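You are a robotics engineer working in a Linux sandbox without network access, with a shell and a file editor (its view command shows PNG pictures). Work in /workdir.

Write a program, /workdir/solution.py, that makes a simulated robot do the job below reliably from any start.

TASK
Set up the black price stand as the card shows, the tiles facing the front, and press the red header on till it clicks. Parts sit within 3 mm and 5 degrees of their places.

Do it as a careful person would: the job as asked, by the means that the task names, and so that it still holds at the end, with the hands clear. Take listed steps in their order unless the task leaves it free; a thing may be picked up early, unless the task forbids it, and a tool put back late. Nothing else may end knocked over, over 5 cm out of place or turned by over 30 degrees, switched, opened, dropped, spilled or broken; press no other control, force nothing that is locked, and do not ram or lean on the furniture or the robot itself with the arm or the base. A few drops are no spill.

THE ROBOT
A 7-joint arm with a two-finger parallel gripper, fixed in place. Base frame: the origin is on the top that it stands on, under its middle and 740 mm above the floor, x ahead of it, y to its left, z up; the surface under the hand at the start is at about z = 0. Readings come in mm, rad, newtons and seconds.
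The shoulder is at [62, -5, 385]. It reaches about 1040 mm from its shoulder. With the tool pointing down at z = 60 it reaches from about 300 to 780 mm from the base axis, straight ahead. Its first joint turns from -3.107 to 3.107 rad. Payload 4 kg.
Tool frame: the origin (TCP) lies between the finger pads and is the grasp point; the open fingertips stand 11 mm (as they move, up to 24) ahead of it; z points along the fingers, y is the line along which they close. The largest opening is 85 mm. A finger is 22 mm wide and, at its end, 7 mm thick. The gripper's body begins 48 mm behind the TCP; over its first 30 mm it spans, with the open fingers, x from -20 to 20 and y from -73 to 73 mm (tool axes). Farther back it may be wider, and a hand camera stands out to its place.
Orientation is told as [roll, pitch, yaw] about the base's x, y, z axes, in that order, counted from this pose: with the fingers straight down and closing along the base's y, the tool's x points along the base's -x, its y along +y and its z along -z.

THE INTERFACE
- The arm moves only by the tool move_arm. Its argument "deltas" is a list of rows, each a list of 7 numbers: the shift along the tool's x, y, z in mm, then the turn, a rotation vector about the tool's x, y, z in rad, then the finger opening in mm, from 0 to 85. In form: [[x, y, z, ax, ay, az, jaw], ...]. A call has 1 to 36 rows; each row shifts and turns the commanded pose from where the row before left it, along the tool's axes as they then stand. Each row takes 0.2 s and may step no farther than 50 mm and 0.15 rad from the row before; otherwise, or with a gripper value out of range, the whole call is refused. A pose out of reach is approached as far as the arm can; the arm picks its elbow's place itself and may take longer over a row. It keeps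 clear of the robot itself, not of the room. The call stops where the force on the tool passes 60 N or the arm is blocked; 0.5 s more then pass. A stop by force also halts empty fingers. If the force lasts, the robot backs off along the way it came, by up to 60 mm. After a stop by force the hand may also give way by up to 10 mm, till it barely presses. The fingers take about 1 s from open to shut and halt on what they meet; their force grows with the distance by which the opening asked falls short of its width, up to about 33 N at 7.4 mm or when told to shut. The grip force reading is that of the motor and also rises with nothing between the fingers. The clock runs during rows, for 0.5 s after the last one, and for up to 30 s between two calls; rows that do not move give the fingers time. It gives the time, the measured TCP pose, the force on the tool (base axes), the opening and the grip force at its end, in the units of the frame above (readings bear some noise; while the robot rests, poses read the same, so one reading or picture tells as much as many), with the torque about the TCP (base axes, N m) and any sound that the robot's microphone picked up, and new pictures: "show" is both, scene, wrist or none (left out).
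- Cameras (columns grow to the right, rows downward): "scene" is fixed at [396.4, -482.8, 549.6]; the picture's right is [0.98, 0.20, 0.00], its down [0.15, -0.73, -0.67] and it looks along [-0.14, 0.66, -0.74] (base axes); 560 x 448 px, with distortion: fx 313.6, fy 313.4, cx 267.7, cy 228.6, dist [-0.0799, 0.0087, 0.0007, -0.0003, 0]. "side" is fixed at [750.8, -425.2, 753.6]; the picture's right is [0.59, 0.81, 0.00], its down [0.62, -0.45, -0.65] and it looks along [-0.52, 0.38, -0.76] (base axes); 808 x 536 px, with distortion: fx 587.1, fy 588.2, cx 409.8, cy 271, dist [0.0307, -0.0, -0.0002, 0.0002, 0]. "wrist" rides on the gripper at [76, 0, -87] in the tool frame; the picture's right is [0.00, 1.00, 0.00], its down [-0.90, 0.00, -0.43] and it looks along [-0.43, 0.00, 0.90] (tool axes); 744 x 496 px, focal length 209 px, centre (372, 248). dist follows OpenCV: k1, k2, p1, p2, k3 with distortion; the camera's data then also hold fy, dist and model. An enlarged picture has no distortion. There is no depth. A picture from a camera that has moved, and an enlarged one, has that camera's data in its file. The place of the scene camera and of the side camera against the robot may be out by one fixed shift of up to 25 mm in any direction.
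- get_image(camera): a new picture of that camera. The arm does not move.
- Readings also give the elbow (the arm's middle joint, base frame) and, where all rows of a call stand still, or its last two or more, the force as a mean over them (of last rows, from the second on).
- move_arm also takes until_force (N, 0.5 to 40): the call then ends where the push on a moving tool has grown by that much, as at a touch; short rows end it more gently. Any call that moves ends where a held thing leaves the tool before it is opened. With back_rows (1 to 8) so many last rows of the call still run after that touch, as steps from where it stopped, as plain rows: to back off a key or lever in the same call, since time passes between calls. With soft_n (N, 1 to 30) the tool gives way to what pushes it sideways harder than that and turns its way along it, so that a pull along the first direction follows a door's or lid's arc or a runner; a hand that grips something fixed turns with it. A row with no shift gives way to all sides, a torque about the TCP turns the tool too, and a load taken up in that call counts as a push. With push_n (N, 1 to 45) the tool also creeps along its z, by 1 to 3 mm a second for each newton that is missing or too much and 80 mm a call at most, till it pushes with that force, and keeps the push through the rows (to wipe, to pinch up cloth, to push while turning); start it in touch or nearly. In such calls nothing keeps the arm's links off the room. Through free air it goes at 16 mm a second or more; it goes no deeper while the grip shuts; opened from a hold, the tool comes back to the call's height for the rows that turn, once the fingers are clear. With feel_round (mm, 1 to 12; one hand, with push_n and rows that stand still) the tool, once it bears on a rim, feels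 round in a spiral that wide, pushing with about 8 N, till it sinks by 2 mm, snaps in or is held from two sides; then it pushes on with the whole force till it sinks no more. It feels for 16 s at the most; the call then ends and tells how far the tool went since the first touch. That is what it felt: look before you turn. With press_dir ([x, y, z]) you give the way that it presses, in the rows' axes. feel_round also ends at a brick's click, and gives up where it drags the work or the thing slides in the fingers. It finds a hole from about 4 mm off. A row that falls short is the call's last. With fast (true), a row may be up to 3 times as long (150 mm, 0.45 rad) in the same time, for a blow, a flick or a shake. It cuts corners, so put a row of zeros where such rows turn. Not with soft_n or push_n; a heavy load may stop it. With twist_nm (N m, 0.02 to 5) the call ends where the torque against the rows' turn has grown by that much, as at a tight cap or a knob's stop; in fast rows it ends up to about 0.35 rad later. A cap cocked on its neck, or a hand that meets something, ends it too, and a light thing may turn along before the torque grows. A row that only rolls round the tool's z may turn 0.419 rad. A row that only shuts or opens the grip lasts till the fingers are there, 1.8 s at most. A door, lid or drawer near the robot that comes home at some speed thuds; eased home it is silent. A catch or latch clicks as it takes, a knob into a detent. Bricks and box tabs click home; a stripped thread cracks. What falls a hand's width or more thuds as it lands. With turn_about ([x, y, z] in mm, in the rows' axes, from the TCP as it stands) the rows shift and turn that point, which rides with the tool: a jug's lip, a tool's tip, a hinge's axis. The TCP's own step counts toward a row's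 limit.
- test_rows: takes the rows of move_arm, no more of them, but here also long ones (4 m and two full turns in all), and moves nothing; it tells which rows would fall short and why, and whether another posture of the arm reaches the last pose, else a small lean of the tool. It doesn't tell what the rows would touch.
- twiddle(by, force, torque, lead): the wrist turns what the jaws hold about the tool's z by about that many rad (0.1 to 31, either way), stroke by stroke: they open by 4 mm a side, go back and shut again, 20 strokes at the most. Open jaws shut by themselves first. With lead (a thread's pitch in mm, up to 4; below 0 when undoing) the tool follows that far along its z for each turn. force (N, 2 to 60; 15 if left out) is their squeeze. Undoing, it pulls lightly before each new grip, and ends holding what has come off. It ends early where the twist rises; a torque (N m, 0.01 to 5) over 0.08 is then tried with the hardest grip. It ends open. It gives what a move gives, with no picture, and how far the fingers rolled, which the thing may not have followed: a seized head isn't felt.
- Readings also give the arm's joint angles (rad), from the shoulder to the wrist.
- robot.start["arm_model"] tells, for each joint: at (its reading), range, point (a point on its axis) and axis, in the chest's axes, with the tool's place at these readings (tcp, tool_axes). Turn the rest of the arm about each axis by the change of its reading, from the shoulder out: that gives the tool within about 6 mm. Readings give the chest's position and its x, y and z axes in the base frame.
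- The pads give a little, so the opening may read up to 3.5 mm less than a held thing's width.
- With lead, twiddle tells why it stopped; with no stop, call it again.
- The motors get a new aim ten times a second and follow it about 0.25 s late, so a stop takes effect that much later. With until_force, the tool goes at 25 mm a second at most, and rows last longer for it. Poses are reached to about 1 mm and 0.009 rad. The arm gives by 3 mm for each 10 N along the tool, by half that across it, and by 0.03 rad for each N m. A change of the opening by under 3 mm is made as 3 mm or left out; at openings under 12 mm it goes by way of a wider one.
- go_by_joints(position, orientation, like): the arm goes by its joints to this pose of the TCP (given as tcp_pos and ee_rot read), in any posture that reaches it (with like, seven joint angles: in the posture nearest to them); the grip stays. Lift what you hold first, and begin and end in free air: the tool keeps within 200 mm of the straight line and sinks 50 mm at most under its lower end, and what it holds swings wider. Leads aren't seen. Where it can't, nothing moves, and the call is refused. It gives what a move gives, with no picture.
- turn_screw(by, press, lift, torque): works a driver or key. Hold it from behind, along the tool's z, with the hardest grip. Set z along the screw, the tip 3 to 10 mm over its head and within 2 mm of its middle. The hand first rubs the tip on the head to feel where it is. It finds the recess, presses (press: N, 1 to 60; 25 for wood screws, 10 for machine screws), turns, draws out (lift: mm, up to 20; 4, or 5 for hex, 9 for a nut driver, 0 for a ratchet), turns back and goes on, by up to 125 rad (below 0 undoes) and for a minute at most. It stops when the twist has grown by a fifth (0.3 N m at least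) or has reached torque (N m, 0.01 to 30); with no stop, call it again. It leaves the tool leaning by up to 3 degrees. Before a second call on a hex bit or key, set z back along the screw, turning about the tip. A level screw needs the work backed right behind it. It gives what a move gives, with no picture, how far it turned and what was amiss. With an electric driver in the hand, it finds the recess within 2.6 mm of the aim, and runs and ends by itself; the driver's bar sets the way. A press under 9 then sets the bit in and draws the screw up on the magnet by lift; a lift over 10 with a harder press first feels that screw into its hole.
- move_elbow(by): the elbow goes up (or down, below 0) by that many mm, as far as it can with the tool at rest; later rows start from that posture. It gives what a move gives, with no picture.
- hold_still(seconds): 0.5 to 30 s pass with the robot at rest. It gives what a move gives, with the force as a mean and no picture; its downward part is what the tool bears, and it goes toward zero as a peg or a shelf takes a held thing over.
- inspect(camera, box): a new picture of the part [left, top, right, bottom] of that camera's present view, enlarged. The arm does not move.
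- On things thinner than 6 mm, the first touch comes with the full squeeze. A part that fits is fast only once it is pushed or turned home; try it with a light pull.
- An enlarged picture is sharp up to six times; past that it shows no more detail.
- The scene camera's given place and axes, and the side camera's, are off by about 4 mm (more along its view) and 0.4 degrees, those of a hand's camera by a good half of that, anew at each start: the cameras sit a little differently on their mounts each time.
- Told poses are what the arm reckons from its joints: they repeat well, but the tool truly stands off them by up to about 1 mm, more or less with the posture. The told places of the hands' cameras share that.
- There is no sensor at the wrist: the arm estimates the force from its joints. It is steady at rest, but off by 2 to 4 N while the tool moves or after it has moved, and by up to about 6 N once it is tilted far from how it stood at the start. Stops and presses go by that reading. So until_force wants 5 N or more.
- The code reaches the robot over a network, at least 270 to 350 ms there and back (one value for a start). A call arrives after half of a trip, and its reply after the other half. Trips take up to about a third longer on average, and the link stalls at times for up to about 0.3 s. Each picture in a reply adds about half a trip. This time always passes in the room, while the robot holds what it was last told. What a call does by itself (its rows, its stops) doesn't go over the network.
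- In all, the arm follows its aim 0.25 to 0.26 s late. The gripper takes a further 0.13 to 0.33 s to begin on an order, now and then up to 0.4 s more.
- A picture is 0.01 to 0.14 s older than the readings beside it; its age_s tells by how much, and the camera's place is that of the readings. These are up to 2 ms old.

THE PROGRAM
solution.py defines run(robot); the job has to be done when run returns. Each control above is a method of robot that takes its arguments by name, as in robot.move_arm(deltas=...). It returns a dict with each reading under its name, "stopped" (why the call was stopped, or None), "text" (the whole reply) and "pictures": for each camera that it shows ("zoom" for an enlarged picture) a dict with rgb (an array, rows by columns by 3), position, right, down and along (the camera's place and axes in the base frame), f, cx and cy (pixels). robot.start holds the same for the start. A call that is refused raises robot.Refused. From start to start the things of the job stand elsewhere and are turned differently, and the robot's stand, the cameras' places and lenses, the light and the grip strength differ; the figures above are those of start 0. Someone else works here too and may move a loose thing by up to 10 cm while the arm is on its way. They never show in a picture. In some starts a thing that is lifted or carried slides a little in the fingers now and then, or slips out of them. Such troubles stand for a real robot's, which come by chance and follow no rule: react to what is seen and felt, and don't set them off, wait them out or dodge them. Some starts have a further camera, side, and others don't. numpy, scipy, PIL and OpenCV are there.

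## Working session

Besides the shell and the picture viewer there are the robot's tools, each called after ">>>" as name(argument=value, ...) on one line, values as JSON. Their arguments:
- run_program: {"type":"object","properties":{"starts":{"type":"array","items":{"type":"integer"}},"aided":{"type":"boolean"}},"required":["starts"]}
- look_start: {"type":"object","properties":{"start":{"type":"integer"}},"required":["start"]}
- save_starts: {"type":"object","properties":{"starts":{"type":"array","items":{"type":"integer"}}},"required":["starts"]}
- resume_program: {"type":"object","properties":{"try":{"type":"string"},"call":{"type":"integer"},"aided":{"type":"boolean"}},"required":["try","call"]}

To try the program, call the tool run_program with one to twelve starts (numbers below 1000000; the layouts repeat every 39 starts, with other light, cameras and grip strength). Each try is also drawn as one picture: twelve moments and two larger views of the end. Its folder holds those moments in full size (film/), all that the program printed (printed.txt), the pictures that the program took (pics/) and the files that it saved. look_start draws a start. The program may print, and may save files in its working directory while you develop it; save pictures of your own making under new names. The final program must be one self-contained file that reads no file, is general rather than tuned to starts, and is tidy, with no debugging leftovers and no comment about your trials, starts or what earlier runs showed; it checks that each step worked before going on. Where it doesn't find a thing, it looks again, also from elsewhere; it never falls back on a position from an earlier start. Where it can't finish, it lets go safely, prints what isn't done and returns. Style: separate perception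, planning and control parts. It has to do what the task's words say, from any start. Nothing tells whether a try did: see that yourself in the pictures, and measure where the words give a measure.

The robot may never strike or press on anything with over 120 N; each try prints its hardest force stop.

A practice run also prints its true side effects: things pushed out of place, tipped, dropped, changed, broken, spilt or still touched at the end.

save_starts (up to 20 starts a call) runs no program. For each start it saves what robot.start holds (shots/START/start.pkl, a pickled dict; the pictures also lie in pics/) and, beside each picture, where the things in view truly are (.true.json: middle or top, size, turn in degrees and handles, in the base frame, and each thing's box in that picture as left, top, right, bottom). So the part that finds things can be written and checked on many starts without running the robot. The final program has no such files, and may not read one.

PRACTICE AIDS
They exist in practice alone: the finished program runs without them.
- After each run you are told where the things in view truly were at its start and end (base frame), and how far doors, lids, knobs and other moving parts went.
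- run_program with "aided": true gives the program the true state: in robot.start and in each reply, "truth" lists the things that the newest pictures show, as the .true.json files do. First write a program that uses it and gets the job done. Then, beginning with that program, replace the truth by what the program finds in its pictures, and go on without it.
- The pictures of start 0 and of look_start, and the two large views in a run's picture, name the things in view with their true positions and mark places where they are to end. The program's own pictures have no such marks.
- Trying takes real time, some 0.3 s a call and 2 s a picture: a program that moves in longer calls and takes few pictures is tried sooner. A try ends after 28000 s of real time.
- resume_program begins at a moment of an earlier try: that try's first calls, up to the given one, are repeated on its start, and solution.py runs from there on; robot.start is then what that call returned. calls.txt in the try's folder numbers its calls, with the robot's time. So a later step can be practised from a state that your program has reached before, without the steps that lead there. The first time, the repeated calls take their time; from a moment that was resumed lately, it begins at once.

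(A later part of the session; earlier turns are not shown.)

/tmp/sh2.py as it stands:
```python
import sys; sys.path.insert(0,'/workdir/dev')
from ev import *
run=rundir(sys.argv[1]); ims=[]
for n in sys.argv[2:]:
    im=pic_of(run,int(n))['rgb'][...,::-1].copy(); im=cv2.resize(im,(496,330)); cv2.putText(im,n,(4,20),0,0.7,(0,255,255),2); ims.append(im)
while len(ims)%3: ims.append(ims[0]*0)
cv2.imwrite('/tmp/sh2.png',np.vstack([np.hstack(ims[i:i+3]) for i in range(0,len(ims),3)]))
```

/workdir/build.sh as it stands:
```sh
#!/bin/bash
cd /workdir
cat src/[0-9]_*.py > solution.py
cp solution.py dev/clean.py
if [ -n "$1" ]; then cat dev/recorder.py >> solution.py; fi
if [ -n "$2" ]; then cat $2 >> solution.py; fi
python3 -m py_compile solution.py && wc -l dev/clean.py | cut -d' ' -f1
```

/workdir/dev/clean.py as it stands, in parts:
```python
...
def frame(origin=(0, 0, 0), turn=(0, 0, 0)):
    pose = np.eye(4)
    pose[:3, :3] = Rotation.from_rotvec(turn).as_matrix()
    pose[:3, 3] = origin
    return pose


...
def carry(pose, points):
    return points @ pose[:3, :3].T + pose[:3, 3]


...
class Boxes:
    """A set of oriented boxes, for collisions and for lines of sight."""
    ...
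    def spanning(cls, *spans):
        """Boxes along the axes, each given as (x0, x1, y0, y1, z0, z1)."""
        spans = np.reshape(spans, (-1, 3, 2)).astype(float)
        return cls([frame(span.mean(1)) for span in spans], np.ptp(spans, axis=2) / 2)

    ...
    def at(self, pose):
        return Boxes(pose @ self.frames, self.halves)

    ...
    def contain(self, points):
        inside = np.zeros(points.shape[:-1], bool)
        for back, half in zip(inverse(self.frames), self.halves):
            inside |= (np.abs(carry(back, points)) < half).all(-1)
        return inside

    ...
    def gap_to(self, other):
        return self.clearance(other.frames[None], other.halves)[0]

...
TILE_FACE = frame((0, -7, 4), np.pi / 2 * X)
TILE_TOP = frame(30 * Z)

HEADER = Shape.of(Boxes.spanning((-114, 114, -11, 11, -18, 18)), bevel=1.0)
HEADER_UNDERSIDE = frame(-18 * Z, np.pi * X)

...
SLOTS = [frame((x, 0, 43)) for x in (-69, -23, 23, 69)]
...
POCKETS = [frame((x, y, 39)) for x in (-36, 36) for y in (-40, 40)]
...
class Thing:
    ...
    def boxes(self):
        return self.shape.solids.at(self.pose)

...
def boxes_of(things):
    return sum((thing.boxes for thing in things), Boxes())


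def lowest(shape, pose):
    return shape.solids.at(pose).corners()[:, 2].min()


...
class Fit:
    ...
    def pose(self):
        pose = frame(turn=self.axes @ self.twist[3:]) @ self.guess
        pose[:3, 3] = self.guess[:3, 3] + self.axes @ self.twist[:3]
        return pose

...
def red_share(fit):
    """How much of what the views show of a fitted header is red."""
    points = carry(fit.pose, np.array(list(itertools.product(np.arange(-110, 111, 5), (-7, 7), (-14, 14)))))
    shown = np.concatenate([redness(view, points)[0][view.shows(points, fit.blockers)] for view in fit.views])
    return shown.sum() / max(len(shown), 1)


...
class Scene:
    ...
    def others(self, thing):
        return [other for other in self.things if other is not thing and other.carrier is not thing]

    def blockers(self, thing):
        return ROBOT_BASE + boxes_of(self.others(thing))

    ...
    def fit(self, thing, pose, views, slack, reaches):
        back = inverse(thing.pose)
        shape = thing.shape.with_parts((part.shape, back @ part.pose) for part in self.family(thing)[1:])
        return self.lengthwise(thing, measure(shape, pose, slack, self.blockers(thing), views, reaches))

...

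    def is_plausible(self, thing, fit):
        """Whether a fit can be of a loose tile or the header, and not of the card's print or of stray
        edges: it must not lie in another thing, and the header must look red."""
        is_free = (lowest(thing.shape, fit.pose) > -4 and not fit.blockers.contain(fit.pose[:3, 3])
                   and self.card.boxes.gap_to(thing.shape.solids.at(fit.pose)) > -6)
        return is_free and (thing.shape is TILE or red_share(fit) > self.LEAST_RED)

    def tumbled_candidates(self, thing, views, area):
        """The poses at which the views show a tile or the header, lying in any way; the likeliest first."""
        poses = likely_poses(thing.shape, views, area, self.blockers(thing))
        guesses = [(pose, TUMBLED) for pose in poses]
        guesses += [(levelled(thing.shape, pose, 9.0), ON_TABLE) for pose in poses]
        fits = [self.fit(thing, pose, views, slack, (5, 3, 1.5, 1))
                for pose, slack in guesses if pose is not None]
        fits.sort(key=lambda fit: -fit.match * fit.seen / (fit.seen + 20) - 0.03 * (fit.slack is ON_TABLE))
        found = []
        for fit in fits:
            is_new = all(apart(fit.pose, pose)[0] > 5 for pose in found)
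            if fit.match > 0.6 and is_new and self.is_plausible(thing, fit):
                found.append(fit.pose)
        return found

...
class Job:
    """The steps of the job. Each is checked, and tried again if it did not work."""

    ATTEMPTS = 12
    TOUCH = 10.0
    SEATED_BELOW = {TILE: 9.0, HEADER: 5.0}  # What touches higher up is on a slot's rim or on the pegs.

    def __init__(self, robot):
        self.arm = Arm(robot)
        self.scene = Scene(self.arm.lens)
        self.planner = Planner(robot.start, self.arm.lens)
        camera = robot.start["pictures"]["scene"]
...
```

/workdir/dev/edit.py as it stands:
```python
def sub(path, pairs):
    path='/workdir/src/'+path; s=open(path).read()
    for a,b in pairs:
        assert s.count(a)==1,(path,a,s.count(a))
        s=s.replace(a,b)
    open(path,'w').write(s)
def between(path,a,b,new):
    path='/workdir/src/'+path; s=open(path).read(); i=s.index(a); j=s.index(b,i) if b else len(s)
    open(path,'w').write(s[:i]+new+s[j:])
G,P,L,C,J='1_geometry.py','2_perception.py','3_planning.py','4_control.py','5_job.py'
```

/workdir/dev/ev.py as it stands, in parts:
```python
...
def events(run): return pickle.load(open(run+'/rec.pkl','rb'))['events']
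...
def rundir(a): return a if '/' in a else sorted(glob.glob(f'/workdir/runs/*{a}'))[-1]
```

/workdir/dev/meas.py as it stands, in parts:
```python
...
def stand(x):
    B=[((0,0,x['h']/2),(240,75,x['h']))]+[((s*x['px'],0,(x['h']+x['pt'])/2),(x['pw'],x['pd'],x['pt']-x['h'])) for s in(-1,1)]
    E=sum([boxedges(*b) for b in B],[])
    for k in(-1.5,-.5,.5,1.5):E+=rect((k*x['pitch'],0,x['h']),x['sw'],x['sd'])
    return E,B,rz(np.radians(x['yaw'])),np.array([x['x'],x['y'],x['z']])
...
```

```bash
cd /workdir && grep -nE "evidence|RECOVER|\] move |  put |LET FALL|tumbled|HEARD|WAY" runs/042_start213/trace.txt | cut -c1-230
```

```text
43:[ 25] move tile (2.3 282.8 39.1 y-22.0 t0.1) -> (330.0 250.8 43.0 y2.8 t0.0) w40 lean 15/15 grip [ 0.    6.38 23.8 ]
59:[ 34]   put tile (1.9 282.3 135.9 y-21.9 t0.1) -> (330.0 250.8 43.0 y2.8 t0.0) w40 lean 15/15 grip [-0.3   6.61 23.16]
64:[ 38] LET FALL carry (64.0 281.5 158.1 y-107.2 t165.1)
65:[ 38] RECOVER the tile slipped out of the fingers
73:[ 46] tumbled tile (-90.0 311.8 30.0 y160.5 t180.0)err[-0.1 0.2 0.0 y-0.5 tilt180] (106.7 273.5 118.3 y152.7 t12.5)err[29.0 31.6 79.3 y-5.3 tilt0] (100.5 186.8 61.2 y179.4 t91.9)err[55.7 -51.1 22.2 y21.4 tilt0]
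79:[ 50]    evidence [ 0.  -1.  -0.5 -0.5]
84:[ 52]    evidence [ 0.  -1.  -0.5 -0.5]
89:[ 54]    evidence [ 0.  -1.  -0.5 -0.5]
94:[ 56]    evidence [ 0.  -1.  -0.5 -0.5]
99:[ 58]    evidence [ 0.  -1.  -0.5 -0.5]
101:[ 58] move tile (-90.1 312.5 30.0 y160.8 t179.3) -> (490.0 140.0 7.0 y0.0 t90.0) w40 lean 60/30 grip [  0.    21.34 -12.32]
115:[ 67]   put tile (-89.3 312.6 135.3 y161.1 t179.7) -> (400.0 80.0 7.0 y0.0 t90.0) w40 lean 60/30 grip [  0.45  21.85 -12.56]
140:[ 82]    evidence [ 0.48 -1.   -0.5  -1.05]
142:[ 82] move tile (400.7 79.7 6.6 y0.8 t90.1) -> (400.0 80.0 30.0 y-135.0 t0.0) w40 lean 30/60 grip [ 0.   21.34 12.32]
156:[ 91]   put tile (401.0 78.8 111.7 y0.2 t90.0) -> (400.0 80.0 30.0 y-135.0 t0.0) w40 lean 31/59 grip [-0.36 21.57 12.69]
157:[ 92]     go_by_joints {} [401.8  87.6 134.8] F [-1.6 -0.9 -3. ] w 0.0 STOP the held thing left the tool; the commanded pose is now the measured one HEARD thud
158:[ 92] RECOVER the tile slipped out of the fingers
170:[102] tumbled tile (385.2 103.6 7.0 y177.1 t90.0)err[0.2 -0.4 -0.0 y0.1 tilt90] (384.8 103.8 12.7 y176.3 t76.7)err[-0.2 -0.2 5.7 y-0.7 tilt90] (384.0 103.6 17.7 y176.7 t89.4)err[-0.9 -0.5 10.7 y-0.3 tilt90]
176:[106]    evidence [-1.07 -0.5  -1.    0.48]
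178:[106] move tile (385.4 103.8 6.9 y-2.5 t90.4) -> (400.0 80.0 30.0 y-135.0 t0.0) w40 lean 30/60 grip [ 0.   21.34 12.32]
192:[115]   put tile (385.6 102.2 112.3 y-3.1 t90.0) -> (400.0 80.0 30.0 y-135.0 t0.0) w40 lean 30/60 grip [-0.36 21.48 12.31]
193:[116]     go_by_joints {} [391.1 115.  136.8] F [ 0.1 -1.3 -2.8] w 20.9 STOP the held thing left the tool; the commanded pose is now the measured one HEARD thud
194:[116] RECOVER the tile slipped out of the fingers
206:[126] tumbled tile (359.8 143.2 7.8 y-17.6 t89.2)err[0.1 -0.8 0.8 y0.4 tilt90] (432.6 212.3 27.2 y98.0 t91.0)err[48.0 87.4 20.2 y-64.0 tilt90] (328.7 205.6 28.3 y-103.4 t85.9)err[-48.8 48.9 21.3 y-85.4 tilt90]
212:[130]    evidence [-1.    0.46 -1.08 -0.5 ]
214:[130] move tile (359.2 143.6 7.2 y-17.3 t91.1) -> (310.0 20.0 20.0 y-135.0 t90.0) w60 lean 30/60 grip [10.5  18.19  0.  ]
228:[139]   put tile (359.5 143.8 113.1 y-17.9 t90.2) -> (400.0 80.0 20.0 y180.0 t90.0) w60 lean 30/60 grip [11.11 18.45  0.29]
244:[148] move tile (399.8 79.9 20.0 y92.9 t90.0) -> (330.0 250.8 43.0 y2.8 t0.0) w14 lean 45/45 grip [16.65  0.   26.65]
264:[160]   put tile (400.2 80.2 125.1 y-180.0 t90.0) -> (330.0 250.8 43.0 y2.8 t0.0) w14 lean 45/45 grip [17.25  0.45 27.39]
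281:[170] move tile (98.7 329.9 39.2 y-21.8 t0.1) -> (284.6 248.5 42.7 y2.7 t0.0) w14 lean 0/0 grip [-0.    0.   26.48]
297:[179]   put tile (98.1 328.7 135.2 y-21.8 t0.1) -> (284.6 248.5 42.7 y2.7 t0.0) w14 lean 0/0 grip [-0.27  0.48 25.73]
302:[183] LET FALL carry (254.9 261.2 160.6 y179.1 t180.0)
303:[183] RECOVER the tile slipped out of the fingers
311:[191] tumbled tile (186.2 267.5 7.0 y-57.0 t90.0)err[0.9 0.4 0.0 y-0.0 tilt90] (336.3 311.6 92.8 y99.7 t93.2)err[9.5 60.2 49.8 y-83.3 tilt0] (276.6 245.5 52.7 y52.7 t93.3)err[-53.7 -2.7 9.7 y49.7 tilt0]
317:[195]    evidence [-1.07 -0.38 -0.1  -0.5 ]
322:[197]    evidence [-1.09 -0.78  0.76 -0.5 ]
324:[197] move tile (186.0 267.1 6.7 y123.1 t90.7) -> (400.0 80.0 7.0 y0.0 t90.0) w40 lean 1/0 grip [  0.   -24.64   0.  ]
339:[206] RECOVER the tile slipped out of the fingers
351:[216] tumbled tile (174.7 287.0 7.8 y-66.6 t91.1)err[-0.2 -0.3 0.8 y0.4 tilt90] (279.8 253.7 43.9 y-86.2 t90.9)err[-50.0 5.3 0.9 y-89.2 tilt0] (287.9 262.5 64.9 y-178.0 t18.6)err[-41.4 13.7 21.9 y-1.0 tilt0]
357:[220]    evidence [-1.   0.  -0.5 -0.5]
362:[222]    evidence [-1.   0.  -0.5 -0.5]
367:[224]    evidence [-1.   0.  -0.5 -0.5]
376:[228]    evidence [-1.   0.  -0.5 -0.5]
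381:[230]    evidence [-1.   0.  -0.5 -0.5]
383:[230] move tile (175.0 287.1 6.8 y-66.8 t91.2) -> (490.0 140.0 7.0 y-90.0 t90.0) w40 lean 1/0 grip [  0.   -24.64   0.  ]
399:[240]   put tile (174.9 287.1 112.5 y-66.9 t90.0) -> (490.0 140.0 7.0 y-135.0 t90.0) w40 lean 0/0 grip [  0.39 -24.82  -0.04]
407:[244] RECOVER the tile slipped out of the fingers
419:[254] tumbled tile (490.4 137.3 7.0 y46.2 t90.0)err[-0.4 0.1 -0.0 y0.2 tilt90] (397.1 257.4 41.1 y-86.2 t89.8)err[67.3 2.9 -1.9 y-89.2 tilt0] (410.6 246.8 53.5 y92.7 t89.8)err[80.3 -8.4 10.5 y89.7 tilt0]
425:[258]    evidence [-1.08 -0.5  -1.    0.47]
427:[258] move tile (490.2 137.6 6.8 y-133.4 t90.6) -> (400.0 80.0 30.0 y-135.0 t0.0) w40 lean 31/60 grip [ 0.   21.34 12.32]
440:[266] RECOVER the tile slipped out of the fingers
452:[276] tumbled tile (490.0 137.3 6.6 y46.4 t87.2)err[-0.2 -0.1 -0.4 y-0.6 tilt90] (614.9 228.7 65.8 y-29.4 t177.3)err[-25.0 -20.3 26.8 y5.6 tilt0] (418.2 264.6 39.1 y92.1 t90.5)err[88.7 9.0 -3.9 y89.1 tilt0]
458:[280]    evidence [-1.08 -0.5  -1.    0.47]
460:[280] move tile (489.9 137.4 7.1 y-132.8 t89.6) -> (400.0 80.0 30.0 y-135.0 t0.0) w40 lean 30/60 grip [ 0.   21.34 27.32]
474:[289]   put tile (489.8 137.3 112.3 y-133.2 t90.0) -> (400.0 80.0 30.0 y180.0 t0.0) w40 lean 30/60 grip [ 0.45 21.42 27.4 ]
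477:[290] RECOVER the tile slipped out of the fingers
489:[300] tumbled tile (180.2 -54.6 7.0 y-108.8 t90.0)err[-0.8 0.5 -0.0 y0.2 tilt90] (182.3 -49.6 7.0 y70.0 t90.0)err[4.6 0.2 -0.0 y-1.0 tilt90] (186.3 -67.0 6.8 y161.2 t88.4)err[-10.6 -9.2 -0.2 y-89.8 tilt90]
495:[304]    evidence [-1.08  0.    0.48 -0.5 ]
497:[304] move tile (179.7 -54.3 7.5 y71.1 t89.8) -> (490.0 140.0 7.0 y0.0 t90.0) w40 lean 30/30 grip [  0.   -21.34 -12.32]
511:[313]   put tile (181.3 -55.0 111.5 y70.9 t90.1) -> (400.0 80.0 7.0 y180.0 t90.0) w40 lean 30/30 grip [  0.4  -22.19 -12.64]
529:[323] move tile (399.7 79.6 7.6 y-179.8 t90.0) -> (400.0 80.0 30.0 y45.0 t0.0) w40 lean 30/60 grip [  0.   -21.34  12.32]
543:[332]   put tile (399.4 78.4 112.3 y-179.6 t90.0) -> (400.0 80.0 30.0 y45.0 t0.0) w40 lean 30/60 grip [  0.36 -20.92  12.51]
559:[341] move tile (401.0 79.9 30.0 y45.0 t0.1) -> (284.6 248.5 42.7 y2.7 t0.0) w14 lean 0/0 grip [-0.    0.   26.48]
579:[353]   put tile (400.4 80.3 135.2 y44.7 t0.2) -> (284.6 248.5 42.7 y2.7 t0.0) w14 lean 0/0 grip [ 0.1   0.43 26.66]
596:[363] move tile (588.1 271.9 39.0 y-35.1 t0.0) -> (376.7 253.1 42.7 y2.8 t0.1) w14 lean 0/0 grip [-0.    0.   21.48]
612:[372]   put tile (588.6 271.7 134.7 y-35.0 t0.0) -> (376.7 253.1 42.7 y2.8 t0.1) w14 lean 0/0 grip [-0.24 -0.34 22.89]
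623:[380] LET FALL hover (376.6 252.0 122.8 y2.7 t179.6)
624:[380] RECOVER the tile slipped out of the fingers
636:[390] tumbled tile (376.2 252.6 42.4 y2.5 t178.9)err[0.2 -0.4 -0.6 y0.5 tilt0] (366.6 253.3 52.4 y77.7 t90.3)err[-9.4 0.6 9.4 y75.7 tilt0] (385.4 253.0 51.8 y-115.9 t90.9)err[9.4 -0.4 8.8 y62.1 tilt0]
642:[394]    evidence [ 0.    0.97 -0.41  0.  ]
644:[394] move tile (693.4 296.5 39.3 y-34.8 t0.1) -> (422.2 255.6 42.7 y2.9 t0.0) w14 lean 15/15 grip [-0.56  0.   20.75]
660:[403]   put tile (693.8 295.8 134.9 y-34.9 t0.3) -> (422.2 255.6 42.7 y2.9 t0.0) w14 lean 15/15 grip [-1.01 -0.42 19.54]
671:[411] LET FALL hover (421.7 254.8 141.3 y2.8 t165.1)
672:[411] RECOVER the tile slipped out of the fingers
684:[421] tumbled tile (434.8 254.9 55.5 y128.1 t94.9)err[10.8 0.4 7.5 y-54.9 tilt6] (424.2 254.3 47.1 y3.3 t7.2)err[0.2 0.3 -0.9 y0.3 tilt6] (416.8 253.8 56.5 y110.1 t87.8)err[-7.2 0.2 8.5 y-72.9 tilt6]
690:[425]    evidence [-0.5  0.   0.  -0.5]
695:[427]    evidence [0 0 0 0]
700:[429]    evidence [ 0.   0.  -0.5  0. ]
705:[431]    evidence [ 0.   0.  -0.5  0. ]
710:[433]    evidence [ 0.  -0.5 -0.5  0. ]
712:[433] move tile (434.4 253.5 56.7 y147.5 t95.3) -> (490.0 140.0 20.0 y0.0 t90.0) w14 lean 7/0 grip [-21.48   0.   -15.  ]
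726:[442]   put tile (431.6 253.8 128.7 y146.8 t95.3) -> (490.0 140.0 20.0 y45.0 t90.0) w14 lean 6/1 grip [-23.99  -0.34 -16.57]
740:[450] RECOVER the tile is not where it was
751:[459] tumbled tile (371.4 207.5 40.6 y94.9 t89.7)err[-6.2 -45.3 -2.4 y-87.1 tilt0] (399.5 264.8 39.3 y93.0 t90.4)err[23.9 10.9 -3.7 y-89.0 tilt0] (429.5 266.3 40.0 y93.3 t89.6)err[54.0 11.4 -3.0 y-88.7 tilt0]
773:[492] tumbled tile (618.5 226.4 26.1 y-37.3 t94.6)err[-20.7 -20.1 -12.9 y-2.3 tilt0] (607.4 228.7 80.8 y149.0 t2.0)err[-31.1 -24.6 41.8 y4.0 tilt0] (607.6 229.0 71.7 y148.4 t177.7)err[-31.1 -24.2 32.7 y3.4 tilt0]
789:[504] tumbled tile (614.5 221.7 84.1 y174.1 t88.4)err[-21.3 -26.3 45.1 y29.1 tilt0] (642.4 217.7 65.1 y-13.2 t173.9)err[3.8 -13.5 26.1 y21.8 tilt0] (641.5 210.0 62.0 y-30.4 t173.3)err[7.6 -20.4 23.0 y4.6 tilt0]
805:[516] tumbled tile (433.8 251.8 55.2 y98.8 t91.0)err[57.7 -3.2 12.2 y-83.2 tilt0] (424.5 252.6 45.5 y0.1 t173.5)err[48.4 -2.1 2.5 y-1.9 tilt0] (336.1 219.3 81.5 y-147.5 t90.7)err[4.5 -31.9 38.5 y29.5 tilt0]
821:[528] tumbled tile (425.5 251.9 45.7 y2.2 t172.1)err[49.4 -2.8 2.7 y0.2 tilt0] (360.7 220.4 82.5 y80.2 t89.5)err[-16.4 -32.1 39.5 y78.2 tilt0] (433.4 251.1 55.4 y107.9 t91.6)err[57.3 -3.9 12.4 y-74.1 tilt0]
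837:[540] tumbled tile 
838:[540] tumbled tile (583.1 -129.4 132.6 y1.5 t0.5)err[-117.6 -256.3 102.6 y-43.5 tilt0]
844:[544] RECOVER the tile was not found again
851:[551] tumbled tile (485.0 134.4 29.4 y45.2 t179.7)err[-0.4 -0.4 -0.6 y0.2 tilt0] (425.3 259.7 52.6 y-96.0 t91.6)err[49.5 5.0 9.6 y82.0 tilt0] (417.5 251.9 50.7 y44.0 t89.0)err[41.4 -2.5 7.7 y42.0 tilt0]
857:[555]    evidence [-0.5   0.99 -1.11 -0.5 ]
859:[555] move tile (485.3 134.5 29.8 y45.6 t0.2) -> (422.4 255.3 42.9 y2.9 t0.0) w14 lean 0/0 grip [-0.    0.   21.48]
873:[564]   put tile (486.3 134.6 135.5 y45.2 t0.1) -> (422.4 255.3 42.9 y2.9 t0.0) w14 lean 0/0 grip [-0.15  0.44 21.68]
899:[577]    evidence [ 0.9   0.    0.   -0.51]
901:[577]    evidence [ 0.62  0.    0.   -0.56]
903:[577]    evidence [0.97 0.   0.   0.06]
905:[577]    evidence [ 0.95  0.    0.   -0.52]
907:[577] move header (337.0 350.6 18.0 y-0.3 t0.0) -> (353.5 252.2 91.8 y2.9 t0.1) w22 lean 0/0 grip [-0.    0.   16.24]
921:[586]   put header (337.3 349.8 123.1 y-0.4 t0.2) -> (353.5 252.2 91.8 y-177.1 t0.1) w22 lean 0/0 grip [-0.32  0.5  15.66]
926:[590] LET FALL carry (340.6 330.9 140.0 y145.2 t179.9)
927:[590] RECOVER the header slipped out of the fingers
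940:[600] tumbled header (324.9 327.9 10.9 y3.3 t90.0)err[-0.1 -0.1 -0.1 y0.3 tilt90] (326.1 326.3 26.7 y3.3 t139.7)err[1.0 -1.7 15.7 y0.3 tilt90] (325.9 325.6 18.5 y3.3 t111.3)err[0.8 -2.4 7.5 y0.3 tilt90]
947:[604] WAY_OUT header (325.4 328.2 11.0 y3.1 t90.0) [-11.48  27.72   0.  ] err[0.4 0.1 -0.0 y0.1 tilt90]
969:[618] tumbled header (316.5 355.3 11.0 y-1.2 t90.0)err[-0.5 0.3 -0.0 y-0.2 tilt90] (312.4 357.2 28.3 y-1.2 t40.5)err[-4.6 2.1 17.3 y-0.2 tilt90] (316.6 358.2 23.5 y178.7 t113.8)err[-0.5 3.2 12.5 y-0.3 tilt90]
976:[622] move header (316.7 355.6 11.1 y-1.1 t90.0) -> (400.0 80.0 114.0 y135.0 t90.0) w36 lean 45/45 grip [ 17.76 -17.76   0.  ]
990:[631]   put header (316.1 354.5 116.3 y-1.3 t90.1) -> (400.0 80.0 114.0 y135.0 t90.0) w36 lean 45/45 grip [ 18.01 -18.38   0.22]
1006:[640] move header (397.6 77.1 113.7 y-72.7 t90.1) -> (353.5 252.2 91.8 y2.9 t0.1) w22 lean 60/30 grip [10.62  0.   18.39]
1022:[650]   put header (395.0 79.6 219.2 y-133.7 t90.0) -> (353.5 252.2 91.8 y2.9 t0.1) w22 lean 60/30 grip [14.35 -0.16 18.6 ]
1051:[668]     move_arm {'until_force': 30} [352.4 252.2 134.2] F [-2.1 -0.5 -1.4] w 0.0 STOP stopped in row 19: the force on the tool changed by as much as was asked; the commanded pose now lies on the row's line, as far along as
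1062:[673]    evidence [0.43 0.   0.   0.  ]
1064:[673]    evidence [0.23 0.   0.   0.  ]
1066:[673]    evidence [0.48 0.   0.   0.  ]
1068:[673]    evidence [0.48 0.   0.   0.  ]
1074:[675]    evidence [0.43 0.   0.   0.  ]
```

```bash
cd /workdir && n=$(grep -n "RECOVER the header slipped" runs/042_start185/trace.txt | cut -d: -f1); sed -n "$n,\$p" runs/042_start185/trace.txt | grep -v " off " | cut -c1-200 | head -110
```

```text
[285] RECOVER the header slipped out of the fingers
[286]     move_arm {} [457.  278.6 141.3] F [-1.   2.3  1.9] w 29.9  
[287]     move_arm {'until_force': 20} [455.8 278.2 149.2] F [-1.   3.4  0.1] w 29.9  
[288]     move_arm {'until_force': 20} [455.8 278.2 149.3] F [-0.8  3.4 -0.1] w 29.9  
[290]     go_by_joints {} [456.1 305.8 340.2] F [-0.4  2.1  1.1] w 29.9  
[292]     go_by_joints {} [285.  249.  339.8] F [-1.9  2.5  1. ] w 29.9  
[294]     go_by_joints {} [501.1 225.  339.7] F [-1.8  2.8  1.2] w 29.9  
[295] candidates header (452.7 196.1 11.0 y175.9 t90.0) (452.7 196.1 11.1 y175.9 t90.0) (453.0 201.6 18.0 y175.7 t0.0) (452.6 196.1 11.1 y175.9 t90.0)
[295] tumbled header (452.7 196.2 13.4 y-4.2 t90.0)err[-0.4 1.2 2.4 y-0.2 tilt90] (452.2 193.3 25.2 y175.8 t101.0)err[-0.6 -1.8 14.2 y-0.2 tilt90] (452.4 193.8 19.2 y175.8 t133.9)err[-0.5 -1.3 8.2 y-0
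[296]     go_by_joints {} [439.1 263.9 189.8] F [1.2 1.6 0.2] w 29.9  
[298]     go_by_joints {} [451.8 196.6 189.8] F [-2.6  1.1  0.8] w 29.9  
[299] settle header True (452.9 195.7 11.0 y175.7 t90.0) m1.00/134 tw[ 0.26 -0.43  0.04 -0.   -0.   -0.18] err[-0.1 0.7 0.0 y-0.3 tilt90] lens [-1.12  2.09  2.03] [-0.06  0.25 -0.03]
[299] read header True (452.9 195.7 11.0 y175.7 t90.0)
[299] move header (452.9 195.7 11.0 y175.7 t90.0) -> (280.0 110.0 114.0 y90.0 t90.0) w36 lean 30/60 grip [-42.56 -21.76   0.  ]
[300]     move_arm {} [452.  196.6 189.7] F [-2.9  1.1  0.8] w 52.0  
[301]     go_by_joints {} [532.8 190.1  97.5] F [-0.9  3.8  1. ] w 52.0  
[302] confirm header True (452.9 195.7 11.3 y175.7 t90.0) m1.00/44 tw[-0.07 -0.    0.31  0.    0.03 -0.  ] err[-0.2 0.7 0.3 y-0.3 tilt90]
[303]     move_arm {'until_force': 10.0} [510.1 191.6  59.3] F [-0.1  2.7  1.2] w 52.0  
[304] confirm header True (451.6 195.5 10.9 y175.7 t90.0) m1.00/37 tw[-1.27 -0.23 -0.11  0.    0.01 -0.05] err[-1.4 0.4 -0.1 y-0.3 tilt90]
[305]     move_arm {'until_force': 10.0} [493.7 192.3  32.2] F [-0.1  2.7  1.1] w 52.0  
[306]     move_arm {} [494.  192.3  32.6] F [0.2 2.3 1.2] w 36.1  
[307]     move_arm {'until_force': 15.0} [493.9 192.4 138.3] F [-0.2  0.9 -1.9] w 36.1  
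[308] in_hand header moved [ 0.06  0.58 -0.1 ] 0.1 wide: m1.00/27 tw[-0.69  0.06  0.28  0.01  0.58  0.02] err[-1.6 0.6 -0.9 y-0.2 tilt90]
[308]   put header (451.5 195.6 116.7 y175.8 t90.1) -> (280.0 110.0 114.0 y90.0 t90.0) w36 lean 30/60 grip [-42.58 -22.46   0.13]
[309]     go_by_joints {} [493.9 191.8 180. ] F [-0.4  4.1 -1.7] w 36.1  
[310]     go_by_joints {} [302.4 110.3 261.3] F [ 0.3  2.  -2.7] w 36.1  
[311] in_hand header moved [ 0.58 -0.12  0.66] 0.1 wide: m1.00/27 tw[ 0.9  -0.1  -0.92  0.04 -0.06  0.  ] err[-1.2 0.4 -1.9 y-60.8 tilt90]
[312]     move_arm {'until_force': 15.0} [302.5 110.1 179.5] F [-0.9  0.4  0.3] w 36.1  
[313]     move_arm {'until_force': 15.0} [302.2 110.  177. ] F [-0.2  0.9  0.5] w 36.1  
[314]     move_arm {'until_force': 10.0} [302.9 110.5 155.4] F [0.3 1.2 2. ] w 36.1 STOP stopped in row 19: the force on the tool changed by as much as was asked; the commanded pose now lies on the ro
[315]     move_arm {} [302.9 110.5 155.4] F [0.6 1.1 1.5] w 52.4  
[316]     move_arm {'until_force': 10.0} [368.6 110.6 192.8] F [-1.3  2.   1. ] w 52.4  
[317] confirm header True (281.3 110.7 113.9 y74.9 t89.9) m1.00/44 tw[ 1.29  0.71 -0.05  0.08 -0.02  0.73] err[0.8 -0.2 -0.1 y-5.1 tilt90]
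[317] move header (281.3 110.7 113.9 y74.9 t89.9) -> (454.9 283.2 91.4 y0.6 t0.1) w22 lean 60/30 grip [-10.62   0.    18.39]
[318]     move_arm {} [368.3 110.8 192.8] F [-1.3  1.9  0.9] w 38.4  
[319]     go_by_joints {} [484.3 119.7 206.9] F [-0.8  3.2  0.7] w 38.4  
[320]     go_by_joints {} [280.3 194.5 162.5] F [ 1.7 -0.1 -1. ] w 38.4  
[321] confirm header True (281.1 111.3 113.7 y25.4 t90.0) m1.00/36 tw[-0.2   0.54 -0.3   0.02 -0.03  0.37] err[1.2 0.1 -0.3 y-54.6 tilt90]
[322]     move_arm {'until_force': 10.0} [279.8 155.1 139.4] F [ 0.6  2.1 -0.2] w 38.0  
[323] confirm header True (281.0 111.4 113.8 y25.0 t90.0) m1.00/30 tw[-0.11  0.11 -0.16  0.01 -0.01 -0.39] err[1.3 0.3 -0.2 y-55.0 tilt90]
[324]     move_arm {'until_force': 10.0} [280.9 130.  124.3] F [ 1.4  1.  -0.4] w 38.0  
[325]     move_arm {} [280.9 130.3 124.5] F [ 1.6  1.2 -0.2] w 22.1  
[326]     move_arm {'until_force': 15.0} [280.2 129.8 229.8] F [ 1.8  1.9 -3.9] w 22.1  
[327] in_hand header moved [0.45 0.11 0.02] 0.0 wide: m1.00/22 tw[ 0.33  0.05  1.17  0.08 -0.59  0.  ] err[-1.0 -0.5 -0.3 y86.4 tilt90]
[327]   put header (280.4 110.9 219.1 y2.5 t90.0) -> (454.9 283.2 91.4 y0.6 t0.1) w22 lean 60/30 grip [-10.99   0.01  19.72]
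[328]     go_by_joints {} [450.4 190.3 183.4] F [-1.8 -0.3 -1.1] w 22.1  
[329]     go_by_joints {} [472.6 243.4 166.9] F [-1.7 -1.  -0.1] w 22.1  
[330]     go_by_joints {} [443.3 283.  146.4] F [ 1.2 -0.1 -0.5] w 22.1  
[331] in_hand header moved [ 0.12  0.28 -0.76] 0.2 wide: m1.00/22 tw[ 4.15 -0.29  6.88 -0.02  1.66  0.02] err[4.6 -0.4 4.9 y-0.1 tilt0]
[332] confirm stand True (454.7 283.5 -0.1 y-179.4 t0.0) m1.00/19 tw[-0.23  0.43 -0.11 -0.    0.01  0.05] err[0.3 -0.5 -0.1 y-0.4 tilt0]
[333]     move_arm {'until_force': 15.0} [444.1 284.  134.5] F [-0.5  1.4  0.6] w 22.1  
[334] confirm stand True (455.1 283.5 -0.2 y-179.4 t0.0) m1.00/20 tw[ 0.38 -0.02 -0.17  0.    0.01 -0.04] err[-0.1 -0.5 -0.2 y-0.4 tilt0]
[335]     move_arm {'until_force': 15.0} [444.  284.2 131.6] F [-0.4  1.1  0.6] w 22.1  
[336]     move_arm {'until_force': 10.0} [444.9 284.1 127.8] F [-2.3  1.  -0.7] w 22.1 STOP stopped in row 8: the force on the tool changed by as much as was asked; the commanded pose now lies on the 
[337]     move_arm {'push_n': 10.0, 'feel_round': 4, 'press_dir': [-0.5029426489776033, 0.0017286384188431232, 0.8643180569955761]} [440.  283.7 118.7] F [-1.1 -0.1  1.7] w 22.1 STOP stopped in row 4:
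[337] RECOVER the header did not come to rest in its place
[338]     move_arm {'until_force': 20} [441.  283.5 178.4] F [-1.8  1.5 -1.6] w 22.1  
[339]     move_arm {'until_force': 20} [440.8 283.5 180.2] F [-1.2  1.8 -1.9] w 22.1  
[341] in_hand header moved [ 0.12  0.1  -1.07] 0.1 wide: m1.00/22 tw[ 3.9  -0.13  4.91 -0.01  0.65  0.1 ] err[4.0 0.3 4.7 y-0.2 tilt0]
[341]   put header (451.8 283.5 159.8 y0.8 t1.0) -> (455.1 283.5 91.8 y0.6 t0.0) w22 lean 30/30 grip [-10.82   0.47  21.13]
[342]     go_by_joints {} [443.8 283.2 147.5] F [-0.8  1.9  0.3] w 22.1  
[343] in_hand header moved [0.14 1.06 2.04] 0.2 wide: m1.00/24 tw[ 3.52 -0.63  4.65 -0.03  0.48  0.12] err[5.1 0.0 5.5 y0.0 tilt0]
[344] confirm stand True (455.3 284.4 0.0 y-179.4 t0.0) m1.00/17 tw[ 0.25  0.92  0.01 -0.    0.   -0.03] err[-0.3 -0.4 0.0 y-0.4 tilt0]
[345]     move_arm {'until_force': 15.0} [445.2 285.3 134. ] F [-1.3  2.1  0. ] w 22.1  
[346] confirm stand True (455.0 284.3 -0.1 y-179.5 t0.0) m1.00/19 tw[-0.32 -0.08 -0.05  0.    0.01 -0.03] err[0.0 -0.3 -0.1 y-0.5 tilt0]
[347]     move_arm {'until_force': 15.0} [445.3 285.8 132.3] F [-1.7  2.2  0.3] w 22.1  
[348]     move_arm {'until_force': 10.0} [445.6 285.9 127.7] F [-0.4  1.8 -0.3] w 22.1 STOP stopped in row 8: the force on the tool changed by as much as was asked; the commanded pose now lies on the 
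[349]     move_arm {'push_n': 10.0, 'feel_round': 4, 'press_dir': [-0.506395895364911, 0.009485120878426082, 0.8622489371634454]} [440.2 283.5 118.5] F [-0.6  2.2  2.3] w 22.1 STOP stopped in row 4: i
[349] RECOVER the header did not come to rest in its place
[350]     move_arm {'until_force': 20} [440.3 283.4 177.8] F [ 0.4  0.9 -1.2] w 22.1  
[351]     move_arm {'until_force': 20} [439.6 283.5 194.8] F [ 0.   1.3 -0.6] w 22.1  
[353] in_hand header moved [ 0.1   0.38 -1.44] 0.0 wide: m1.00/22 tw[ 4.07 -0.29  3.41 -0.01 -0.44  0.1 ] err[4.6 0.6 4.5 y-0.2 tilt0]
[353]   put header (450.3 282.9 175.0 y0.8 t1.2) -> (280.0 110.0 18.0 y-135.0 t0.0) w22 lean 31/30 grip [-10.15   0.74  21.16]
[354]     go_by_joints {} [439.9 282.  379.9] F [ 0.4  0.3 -1.2] w 22.1  
[355]     go_by_joints {} [385.7 134.  342.8] F [ 1.3  1.4 -0.3] w 22.1  
[356]     go_by_joints {} [288.  116.9 380.1] F [ 0.9  1.2 -2. ] w 22.1  
[357]     go_by_joints {} [287.4 115.8 144. ] F [-0.6  0.   0.3] w 22.1  
[358] in_hand header moved [ 0.11  0.17 -4.08] 0.1 wide: m1.00/22 tw[ 2.72 -0.15  4.77 -0.01  1.28  0.06] err[4.0 0.1 2.8 y-0.2 tilt1]
[359]     move_arm {'until_force': 15.0} [287.7 117.4  64.8] F [1.1 0.5 1.1] w 22.1  
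[360]     move_arm {'until_force': 15.0} [287.7 117.7  63.3] F [0.7 0.7 0.8] w 22.1  
[361]     move_arm {'until_force': 10.0} [288.3 117.3  46.3] F [ 0.3 -0.4  2.1] w 22.1 STOP stopped in row 16: the force on the tool changed by as much as was asked; the commanded pose now lies on the
[362]     move_arm {} [287.8 116.9  46.2] F [ 0.  -0.5  0.5] w 38.0  
[363]     move_arm {'until_force': 10.0} [314.1 143.7 110.7] F [-0.4  2.3 -0.5] w 38.0  
[364] confirm header True (280.8 109.7 17.7 y-135.6 t0.0) m0.95/38 tw[ 0.78 -0.34 -0.33  0.   -0.   -0.56] err[3.8 -0.0 -0.3 y0.4 tilt0]
[364] move header (280.8 109.7 17.7 y-135.6 t0.0) -> (455.0 284.3 91.9 y0.5 t0.0) w22 lean 15/15 grip [-4.2   0.   18.68]
[365]     move_arm {} [314.3 143.8 110.7] F [-0.1  2.2 -0.8] w 38.4  
[366]     go_by_joints {} [297.4 126.2 108.7] F [0.9 1.  0.4] w 38.0  
[367] confirm header True (278.0 107.2 18.2 y-135.5 t0.0) m1.00/42 tw[-2.79 -2.46  0.2  -0.02  0.01  0.04] err[0.1 0.2 0.2 y0.5 tilt0]
[368]     move_arm {'until_force': 10.0} [287.  115.7  65.7] F [1.6 2.4 0.6] w 38.4  
[369] confirm header True (278.0 107.2 18.0 y-135.5 t0.0) m1.00/40 tw[ 0.02  0.02  0.04  0.   -0.   -0.01] err[0.2 0.1 0.0 y0.5 tilt0]
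[370]     move_arm {'until_force': 10.0} [281.1 110.   36.4] F [-0.6  0.5  2. ] w 38.0  
[371]     move_arm {} [281.1 110.2  36.5] F [-0.2  0.5  1.7] w 22.1  
[372]     move_arm {'until_force': 15.0} [281.  110.6 141.3] F [-1.3  3.2 -2.1] w 22.1  
[373] in_hand header moved [ 0.   -0.36 -0.06] 0.2 wide: m1.00/22 tw[ 0.    0.02 -0.34  0.   -0.49 -0.02] err[1.1 0.2 -0.2 y0.3 tilt0]
[373]   put header (277.9 107.6 122.8 y-135.9 t0.2) -> (455.0 284.3 91.9 y0.5 t0.0) w22 lean 15/15 grip [-4.49 -0.03 18.28]
[374]     go_by_joints {} [299.9 128.2 238.6] F [ 0.2  1.2 -0.5] w 22.1  
[375]     go_by_joints {} [425.  283.9 241.7] F [-1.7 -0.5 -2. ] w 22.1  
[376]     go_by_joints {} [450.3 284.2 144.7] F [-1.1  0.9  0.1] w 22.1  
[377] in_hand header moved [-0.   -0.03  0.03] 0.1 wide: m1.00/22 tw[ 0.01  0.05  0.11  0.   -0.   -0.03] err[0.2 -0.2 0.4 y0.4 tilt0]
[378] confirm stand True (455.0 283.9 0.0 y-179.4 t0.0) m1.00/16 tw[ 0.   -0.41  0.    0.    0.    0.08] err[0.0 0.1 0.0 y-0.4 tilt0]
[379]     move_arm {'until_force': 15.0} [450.2 284.1 132.3] F [-1.7  0.3 -0.6] w 22.1  
[380] confirm stand True (455.0 284.1 -0.4 y-179.4 t0.0) m1.00/30 tw[ 0.    0.15 -0.38  0.   -0.02  0.02] err[0.0 -0.1 -0.4 y-0.4 tilt0]
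[381]     move_arm {'until_force': 15.0} [450.8 284.1 129.8] F [-1.6 -0.3 -0.3] w 22.1  
[382]     move_arm {'until_force': 10.0} [450.4 283.7 111.9] F [-1.1  1.3  1.9] w 22.1 STOP stopped in row 17: the force on the tool changed by as much as was asked; the commanded pose now lies on the
[383]     move_arm {} [450.4 283.8 111.8] F [-0.8  1.8  1.1] w 38.4  
[384]     move_arm {'until_force': 10.0} [430.6 283.8 184.8] F [-0.2  2.1 -1.6] w 38.4  
[385] confirm stand True (455.2 284.0 0.1 y-179.4 t0.0) m0.98/90 tw[ 0.26 -0.06  0.07  0.03 -0.03  0.01] err[-0.2 0.0 0.1 y-0.4 tilt0]
[385] confirm header True (455.2 283.9 92.1 y0.7 t0.1) m0.95/42 tw[ 0.03 -0.06  0.01  0.   -0.01  0.08] err[0.8 0.1 -0.9 y-0.3 tilt0]
[386]     move_arm {} [430.6 283.7 184.1] F [-0.5  1.9 -1.3] w 0.0  
[387]     go_by_joints {} [455.4 284.4 171.2] F [-1.6  2.4 -0.6] w 0.0  
```

```bash
cd /workdir && cat dev/t_tumbled.py; cat dev/t_ghost.py | head -50
```

```text
import os; os.environ['OMP_NUM_THREADS']=os.environ['OPENBLAS_NUM_THREADS']='1'
import sys; sys.path.insert(0,'/workdir/dev')
from ev import *
import oldsol, clean, multiprocessing as mp
cv2.setNumThreads(1)
def one(a):
    run,e=a; out=[]
    known=[p[:3,3] for k,p,t,c in e['things'] if k==e['shape'] and not t]
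    ts=[t for t in e['truth'] or [] if 'centre' in t and ((' tile' in t['name']) if e['shape']=='tile' else 'header' in t['name']) and all(np.linalg.norm(t['centre']-k)>10 for k in known)]
    area0=e['area']; mid=area0[0][0][:3,3]*(1,1,0); half=area0[1][0][0]
    ts=[t for t in ts if (np.abs(np.array(t['centre'])-mid)[:2]<half-15).all()]
    for M in (oldsol,clean):
        S=dict(stand=M.STAND,holder=M.HOLDER,header=M.HEADER,card=M.CARD,tile=M.TILE)
        pics=[pic_of(run,n) for n in e['ns']]; lens=M.Lens(pics[0],e['tools'][0]); lens.correct(e['lens'])
        views=[M.View(p,lens,M.hand_boxes(e['opening'])) for p in pics]
        s=M.Scene(lens); s.everything=[]
        for k,p,t,c in e['things']:
            o=M.Thing(k,S[k],p,is_found=not t); s.everything.append(o)
            if t: me=o
            if k=='card': s.card=o
        t0=time.process_time()
        c=s.candidates_near(me,mid,half,views) if M is clean else s.tumbled_candidates(me,views,M.Boxes(*area0))
        def real(p):
            tilt=np.degrees(np.arccos(np.clip(abs(p[2,2]),0,1)))
            return any(np.linalg.norm(p[:3,3]-t['centre'])<(8 if e['shape']=='tile' else 15) and abs(tilt-min(t.get('tilt',0),180-t.get('tilt',0)))<8 for t in ts)
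        r=[real(p) for p in c]
        out.append((r.index(True) if any(r) else -1, sum(not x for x in r[:3]), time.process_time()-t0))
    return run[-12:],e['n'],e['shape'],[(np.round(t['centre']).tolist(),t.get('tilt')) for t in ts],out
if __name__=='__main__':
    jobs=[]
    for f in sorted(glob.glob('/workdir/runs/*/rec.pkl')):
        run=os.path.dirname(f)
        if not os.path.isdir(run+'/pics'): continue
        try: jobs+=[(run,e) for e in events(run) if e['kind']=='tumbled' and e['truth'] and 'ns' in e]
        except Exception as x: print(run,x)
    print(len(jobs),flush=True)
    with mp.Pool(os.cpu_count()) as P: R=P.map(one,jobs,1)
    pickle.dump(R,open('/tmp/tumbled.pkl','wb'))
    for kind in ('tile','header'):
        W=[r for r in R if r[2]==kind and r[3]]; N=[r for r in R if r[2]==kind and not r[3]]
        for i,nm in enumerate(('old','new')):
            print(kind,nm,'n',len(W),'first',sum(r[4][i][0]==0 for r in W),'top3',sum(0<=r[4][i][0]<3 for r in W),'ghosts',sum(r[4][i][1] for r in W),'| empty areas',len(N),'ghosts',sum(r[4][i][1] for r in N),'t %.1f'%np.mean([r[4][i][2] for r in W+N]))
    for r in R:
        if r[3] and r[4][1][0]!=0: print(*r[:4],[o[:2] for o in r[4]])
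import sys, glob, json; sys.path.insert(0,'/workdir/dev')
from clean import *
from PIL import Image
np.set_printoptions(precision=2, suppress=True, linewidth=200)
def pic(run,n):
    f=glob.glob(f'/workdir/runs/{run}/pics/{n:03d}_*.png'); f=[x for x in f if 'wrist' in x or 'zoom' in x][0]
    d={k:np.array(v) if isinstance(v,list) else v for k,v in json.load(open(f[:-3]+'json')).items()}; d['rgb']=np.array(Image.open(f).convert('RGB')); return d
def _p(pose): return "(%.0f %.0f %.0f y%.0f t%.0f)" % (*pose[:3, 3], np.degrees(np.arctan2(pose[1, 0], pose[0, 0])), np.degrees(np.arccos(np.clip(pose[2, 2], -1, 1))))
def L(x,y,yaw,z=0): return level(x,y,np.radians(yaw),z)
CASES={210:dict(run='040_start210',stand=(381,317,-3),card=(465,-2,-179),holders=[(111,311,147),(633,368,179)],header=(269,156,-152),was=(345,189,-152),cal=(158,160),search=(146,148,151),study=(153,155),jaw=38),
       212:dict(run='040_start212',stand=(385,-207,162),card=(351,-481,173),holders=[(673,-127,171),(147,-221,-169)],header=(365,-320,180),was=(365,-320,180),cal=None,search=(176,178,181),study=(183,186),jaw=30)}
def setup(k):
    c=CASES[k]; run=c['run']
    import pickle; st=pickle.load(open(f'/workdir/shots/{k%39}/start.pkl','rb'))
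    told=inverse(frame(st['tcp_pos'],Rotation.from_euler('xyz',st['ee_rot']).as_rotvec())@POINTING_DOWN)@camera_pose(st['pictures']['wrist'])
    p=pic(run,0); lens=Lens(p,camera_pose(p)@inverse(told)); s=Scene(lens)
    for t,v in zip((s.card,s.stand,*s.holders),(c['card'],c['stand'],*c['holders'])): s.put(t,L(*v)); t.is_found=True
    for t,seat in zip((s.tiles[0],s.tiles[3],s.tiles[4],s.tiles[7]),SLOTS): t.pose,t.carrier=s.stand.pose@seat,s.stand
    s.header.pose=L(*c['was'],18)
    V=lambda ns:[View(pic(run,n),lens,hand_boxes(c['jaw'])) for n in ns]
    fit=s.fit(s.stand,s.stand.pose,V(c['cal'] or c['search']),ON_TABLE*[.02,.02,1,1,1,.02],(6,4))
    align([fit],(6,4,3,1.5,1),lens); print('lens',lens.twist,fit.match)
    return c,s,V
if __name__=='__main__':
  for k in CASES:
    c,s,V=setup(k); views=V(c['search']); place=s.header.place*(1,1,0)
    area=Boxes.spanning((-230,230,-230,230,-4,250)).at(frame(place))
    cands=s.tumbled_candidates(s.header,views,area)
    print(k,'true',c['header'],'tumbled',[_p(p) for p in cands[:6]])
    print('   standing',[_p(p) for p in s.standing_candidates(s.header,Search(views,place,130,4,ROBOT_BASE+s.card.boxes))[:4]])
    for p in cands[:3]:
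        s.header.pose=p; print('   settle',_p(p),s.settle(s.header,V(c['study'])),_p(s.header.pose))
```

```bash
cd /workdir && ./build.sh && cp dev/clean.py dev/oldsol.py && python3 - <<'E'
import sys; sys.path.insert(0,'dev')
from edit import *
between(P,'    def is_plausible(self','    def tumbled_candidates(self','''    def recesses(self):
        """The room for tiles in the stand's slots and in the holders' pockets."""
        seats = [self.stand.pose @ slot for slot in SLOTS]
        seats += [holder.pose @ pocket for holder in self.holders for pocket in POCKETS]
        return sum((TILE_FOOT.at(seat) for seat in seats), Boxes())

    def is_plausible(self, thing, fit):
        """Whether a fit can be of a loose tile or the header, and not of the card's print or of stray
        edges: it must not lie in another thing, and the header must look red."""
        if (lowest(thing.shape, fit.pose) < -4 or fit.blockers.contain(fit.pose[:3, 3])
                or self.card.boxes.gap_to(thing.shape.solids.at(fit.pose)) < -6):
            return False
        if thing.shape is HEADER:
            return red_share(fit) > self.LEAST_RED
        core, solids = carry(fit.pose, TILE_CORE), boxes_of(set(self.others(thing)) - {self.card})
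        return not (solids.contain(core) & ~self.recesses().contain(core)).any()

''')
sub(G,[('''TILE_TOP = frame(30 * Z)
''','''TILE_TOP = frame(30 * Z)
TILE_CORE = np.array(list(itertools.product((-16, 0, 16), (-3, 3), (-26, -9, 9, 26))))
TILE_FOOT = Boxes.spanning((-23, 23, -10, 10, -33, -13))
''')])
sub(J,[('ATTEMPTS = 12','ATTEMPTS = 18')])
E
./build.sh; sed -i 's/c=s.candidates_near(me,mid,half,views) if M is clean else s.tumbled_candidates(me,views,M.Boxes(\*area0))/c=s.candidates_near(me,mid,half,views)/; s/            if k==.card.: s.card=o/            if k=="card": s.card=o\n            if k=="stand": s.stand=o\n        s.holders=[o for o in s.everything if o.name=="holder"]/; s/if e\[.kind.\]==.tumbled. and e\[.truth.\]/if e["kind"]=="tumbled" and e["shape"]=="tile" and e["truth"]/; s/for kind in (.tile.,.header.)/for kind in ("tile",)/' dev/t_tumbled.py; time timeout 570 python3 dev/t_tumbled.py
```

```text
1948
1960
164
tile old n 139 first 135 top3 138 ghosts 245 | empty areas 25 ghosts 56 t 2.9
tile new n 139 first 138 top3 138 ghosts 226 | empty areas 25 ghosts 52 t 2.9
042_start213 459 tile [([485.0, 135.0, 30.0], 0)] [(-1, 3), (-1, 3)]
real	8m25.349s
user	15m25.849s
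sys	1m0.608s
```

```bash
cd /workdir && sed -n 726,752p runs/042_start213/trace.txt | grep -v " off " | cut -c1-180; python3 - <<'E'
import sys; sys.path.insert(0,'/workdir/dev')
from ev import *
for e in events(rundir('042_start213')):
    if e['kind']=='tumbled' and e['n'] in (459,551): print(e['n'],e['ns'])
E
```

```text
[442]   put tile (431.6 253.8 128.7 y146.8 t95.3) -> (490.0 140.0 20.0 y45.0 t90.0) w14 lean 6/1 grip [-23.99  -0.34 -16.57]
[443]     go_by_joints {} [478.7 127.8 149.3] F [-0.6 -2.1 -0.8] w 13.9  
[444] in_hand tile moved [0. 0. 0.] 0.0 wide: m0.54/28 tw[-0.47 -0.12  0.59  0.   -0.85  0.01] err[7.0 -0.3 8.3 y85.9 tilt2]
[445]     move_arm {'until_force': 15.0} [478.5 128.3  65.7] F [-1.4 -2.3 -2.2] w 13.9  
[446]     move_arm {'until_force': 15.0} [478.6 127.7  64.2] F [-1.1 -1.8 -1.5] w 13.9  
[447]     move_arm {'until_force': 10.0} [479.  128.2  62.2] F [-1.8 -2.9 -1.2] w 13.9 STOP stopped in row 6: the force on the tool changed by as much as was asked; the commanded p
[448]     move_arm {} [479.  128.2  62.1] F [-1.6 -2.9 -2. ] w 29.9  
[449]     move_arm {'until_force': 10.0} [477.8 126.9 137. ] F [-0.4  0.2 -0.1] w 29.9  
[450] confirm tile False (490.0 140.0 20.0 y45.0 t90.0) m0.56/32 tw[-4.19 -5.16  0.17  0.   -0.    0.81] err[7.1 -0.0 -10.0 y0.0 tilt0]
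[450] RECOVER the tile is not where it was
[451]     move_arm {'until_force': 20} [477.8 126.2 165.2] F [-1.4 -2.4 -3. ] w 29.9  
[452]     move_arm {'until_force': 20} [477.5 125.8 164.3] F [-1.5 -2.4 -3. ] w 29.9  
[454]     go_by_joints {} [424.8 156.9 260.4] F [-0.9 -3.  -4.4] w 29.9  
[456]     go_by_joints {} [508.2  75.8 259.4] F [-0.6 -2.9 -0.9] w 29.9  
[458]     go_by_joints {} [552.2 164.6 260. ] F [-2.7 -2.8 -1.1] w 29.9  
[459] tumbled tile (371.4 207.5 40.6 y94.9 t89.7)err[-6.2 -45.3 -2.4 y-87.1 tilt0] (399.5 264.8 39.3 y93.0 t90.4)err[23.9 10.9 -3.7 y-89.0 tilt0] (429.5 266.3 40.0 y93.3 t89.6)err[
[460]     go_by_joints {} [316.1 245.6 190.3] F [-0.2 -1.  -0.6] w 29.9  
459 [455, 457, 459]
551 [547, 549, 551]
```

```bash
cd /workdir && python3 /tmp/sh2.py 042_start213 455 457 459 547 549 551
```

```text
(no output)
```

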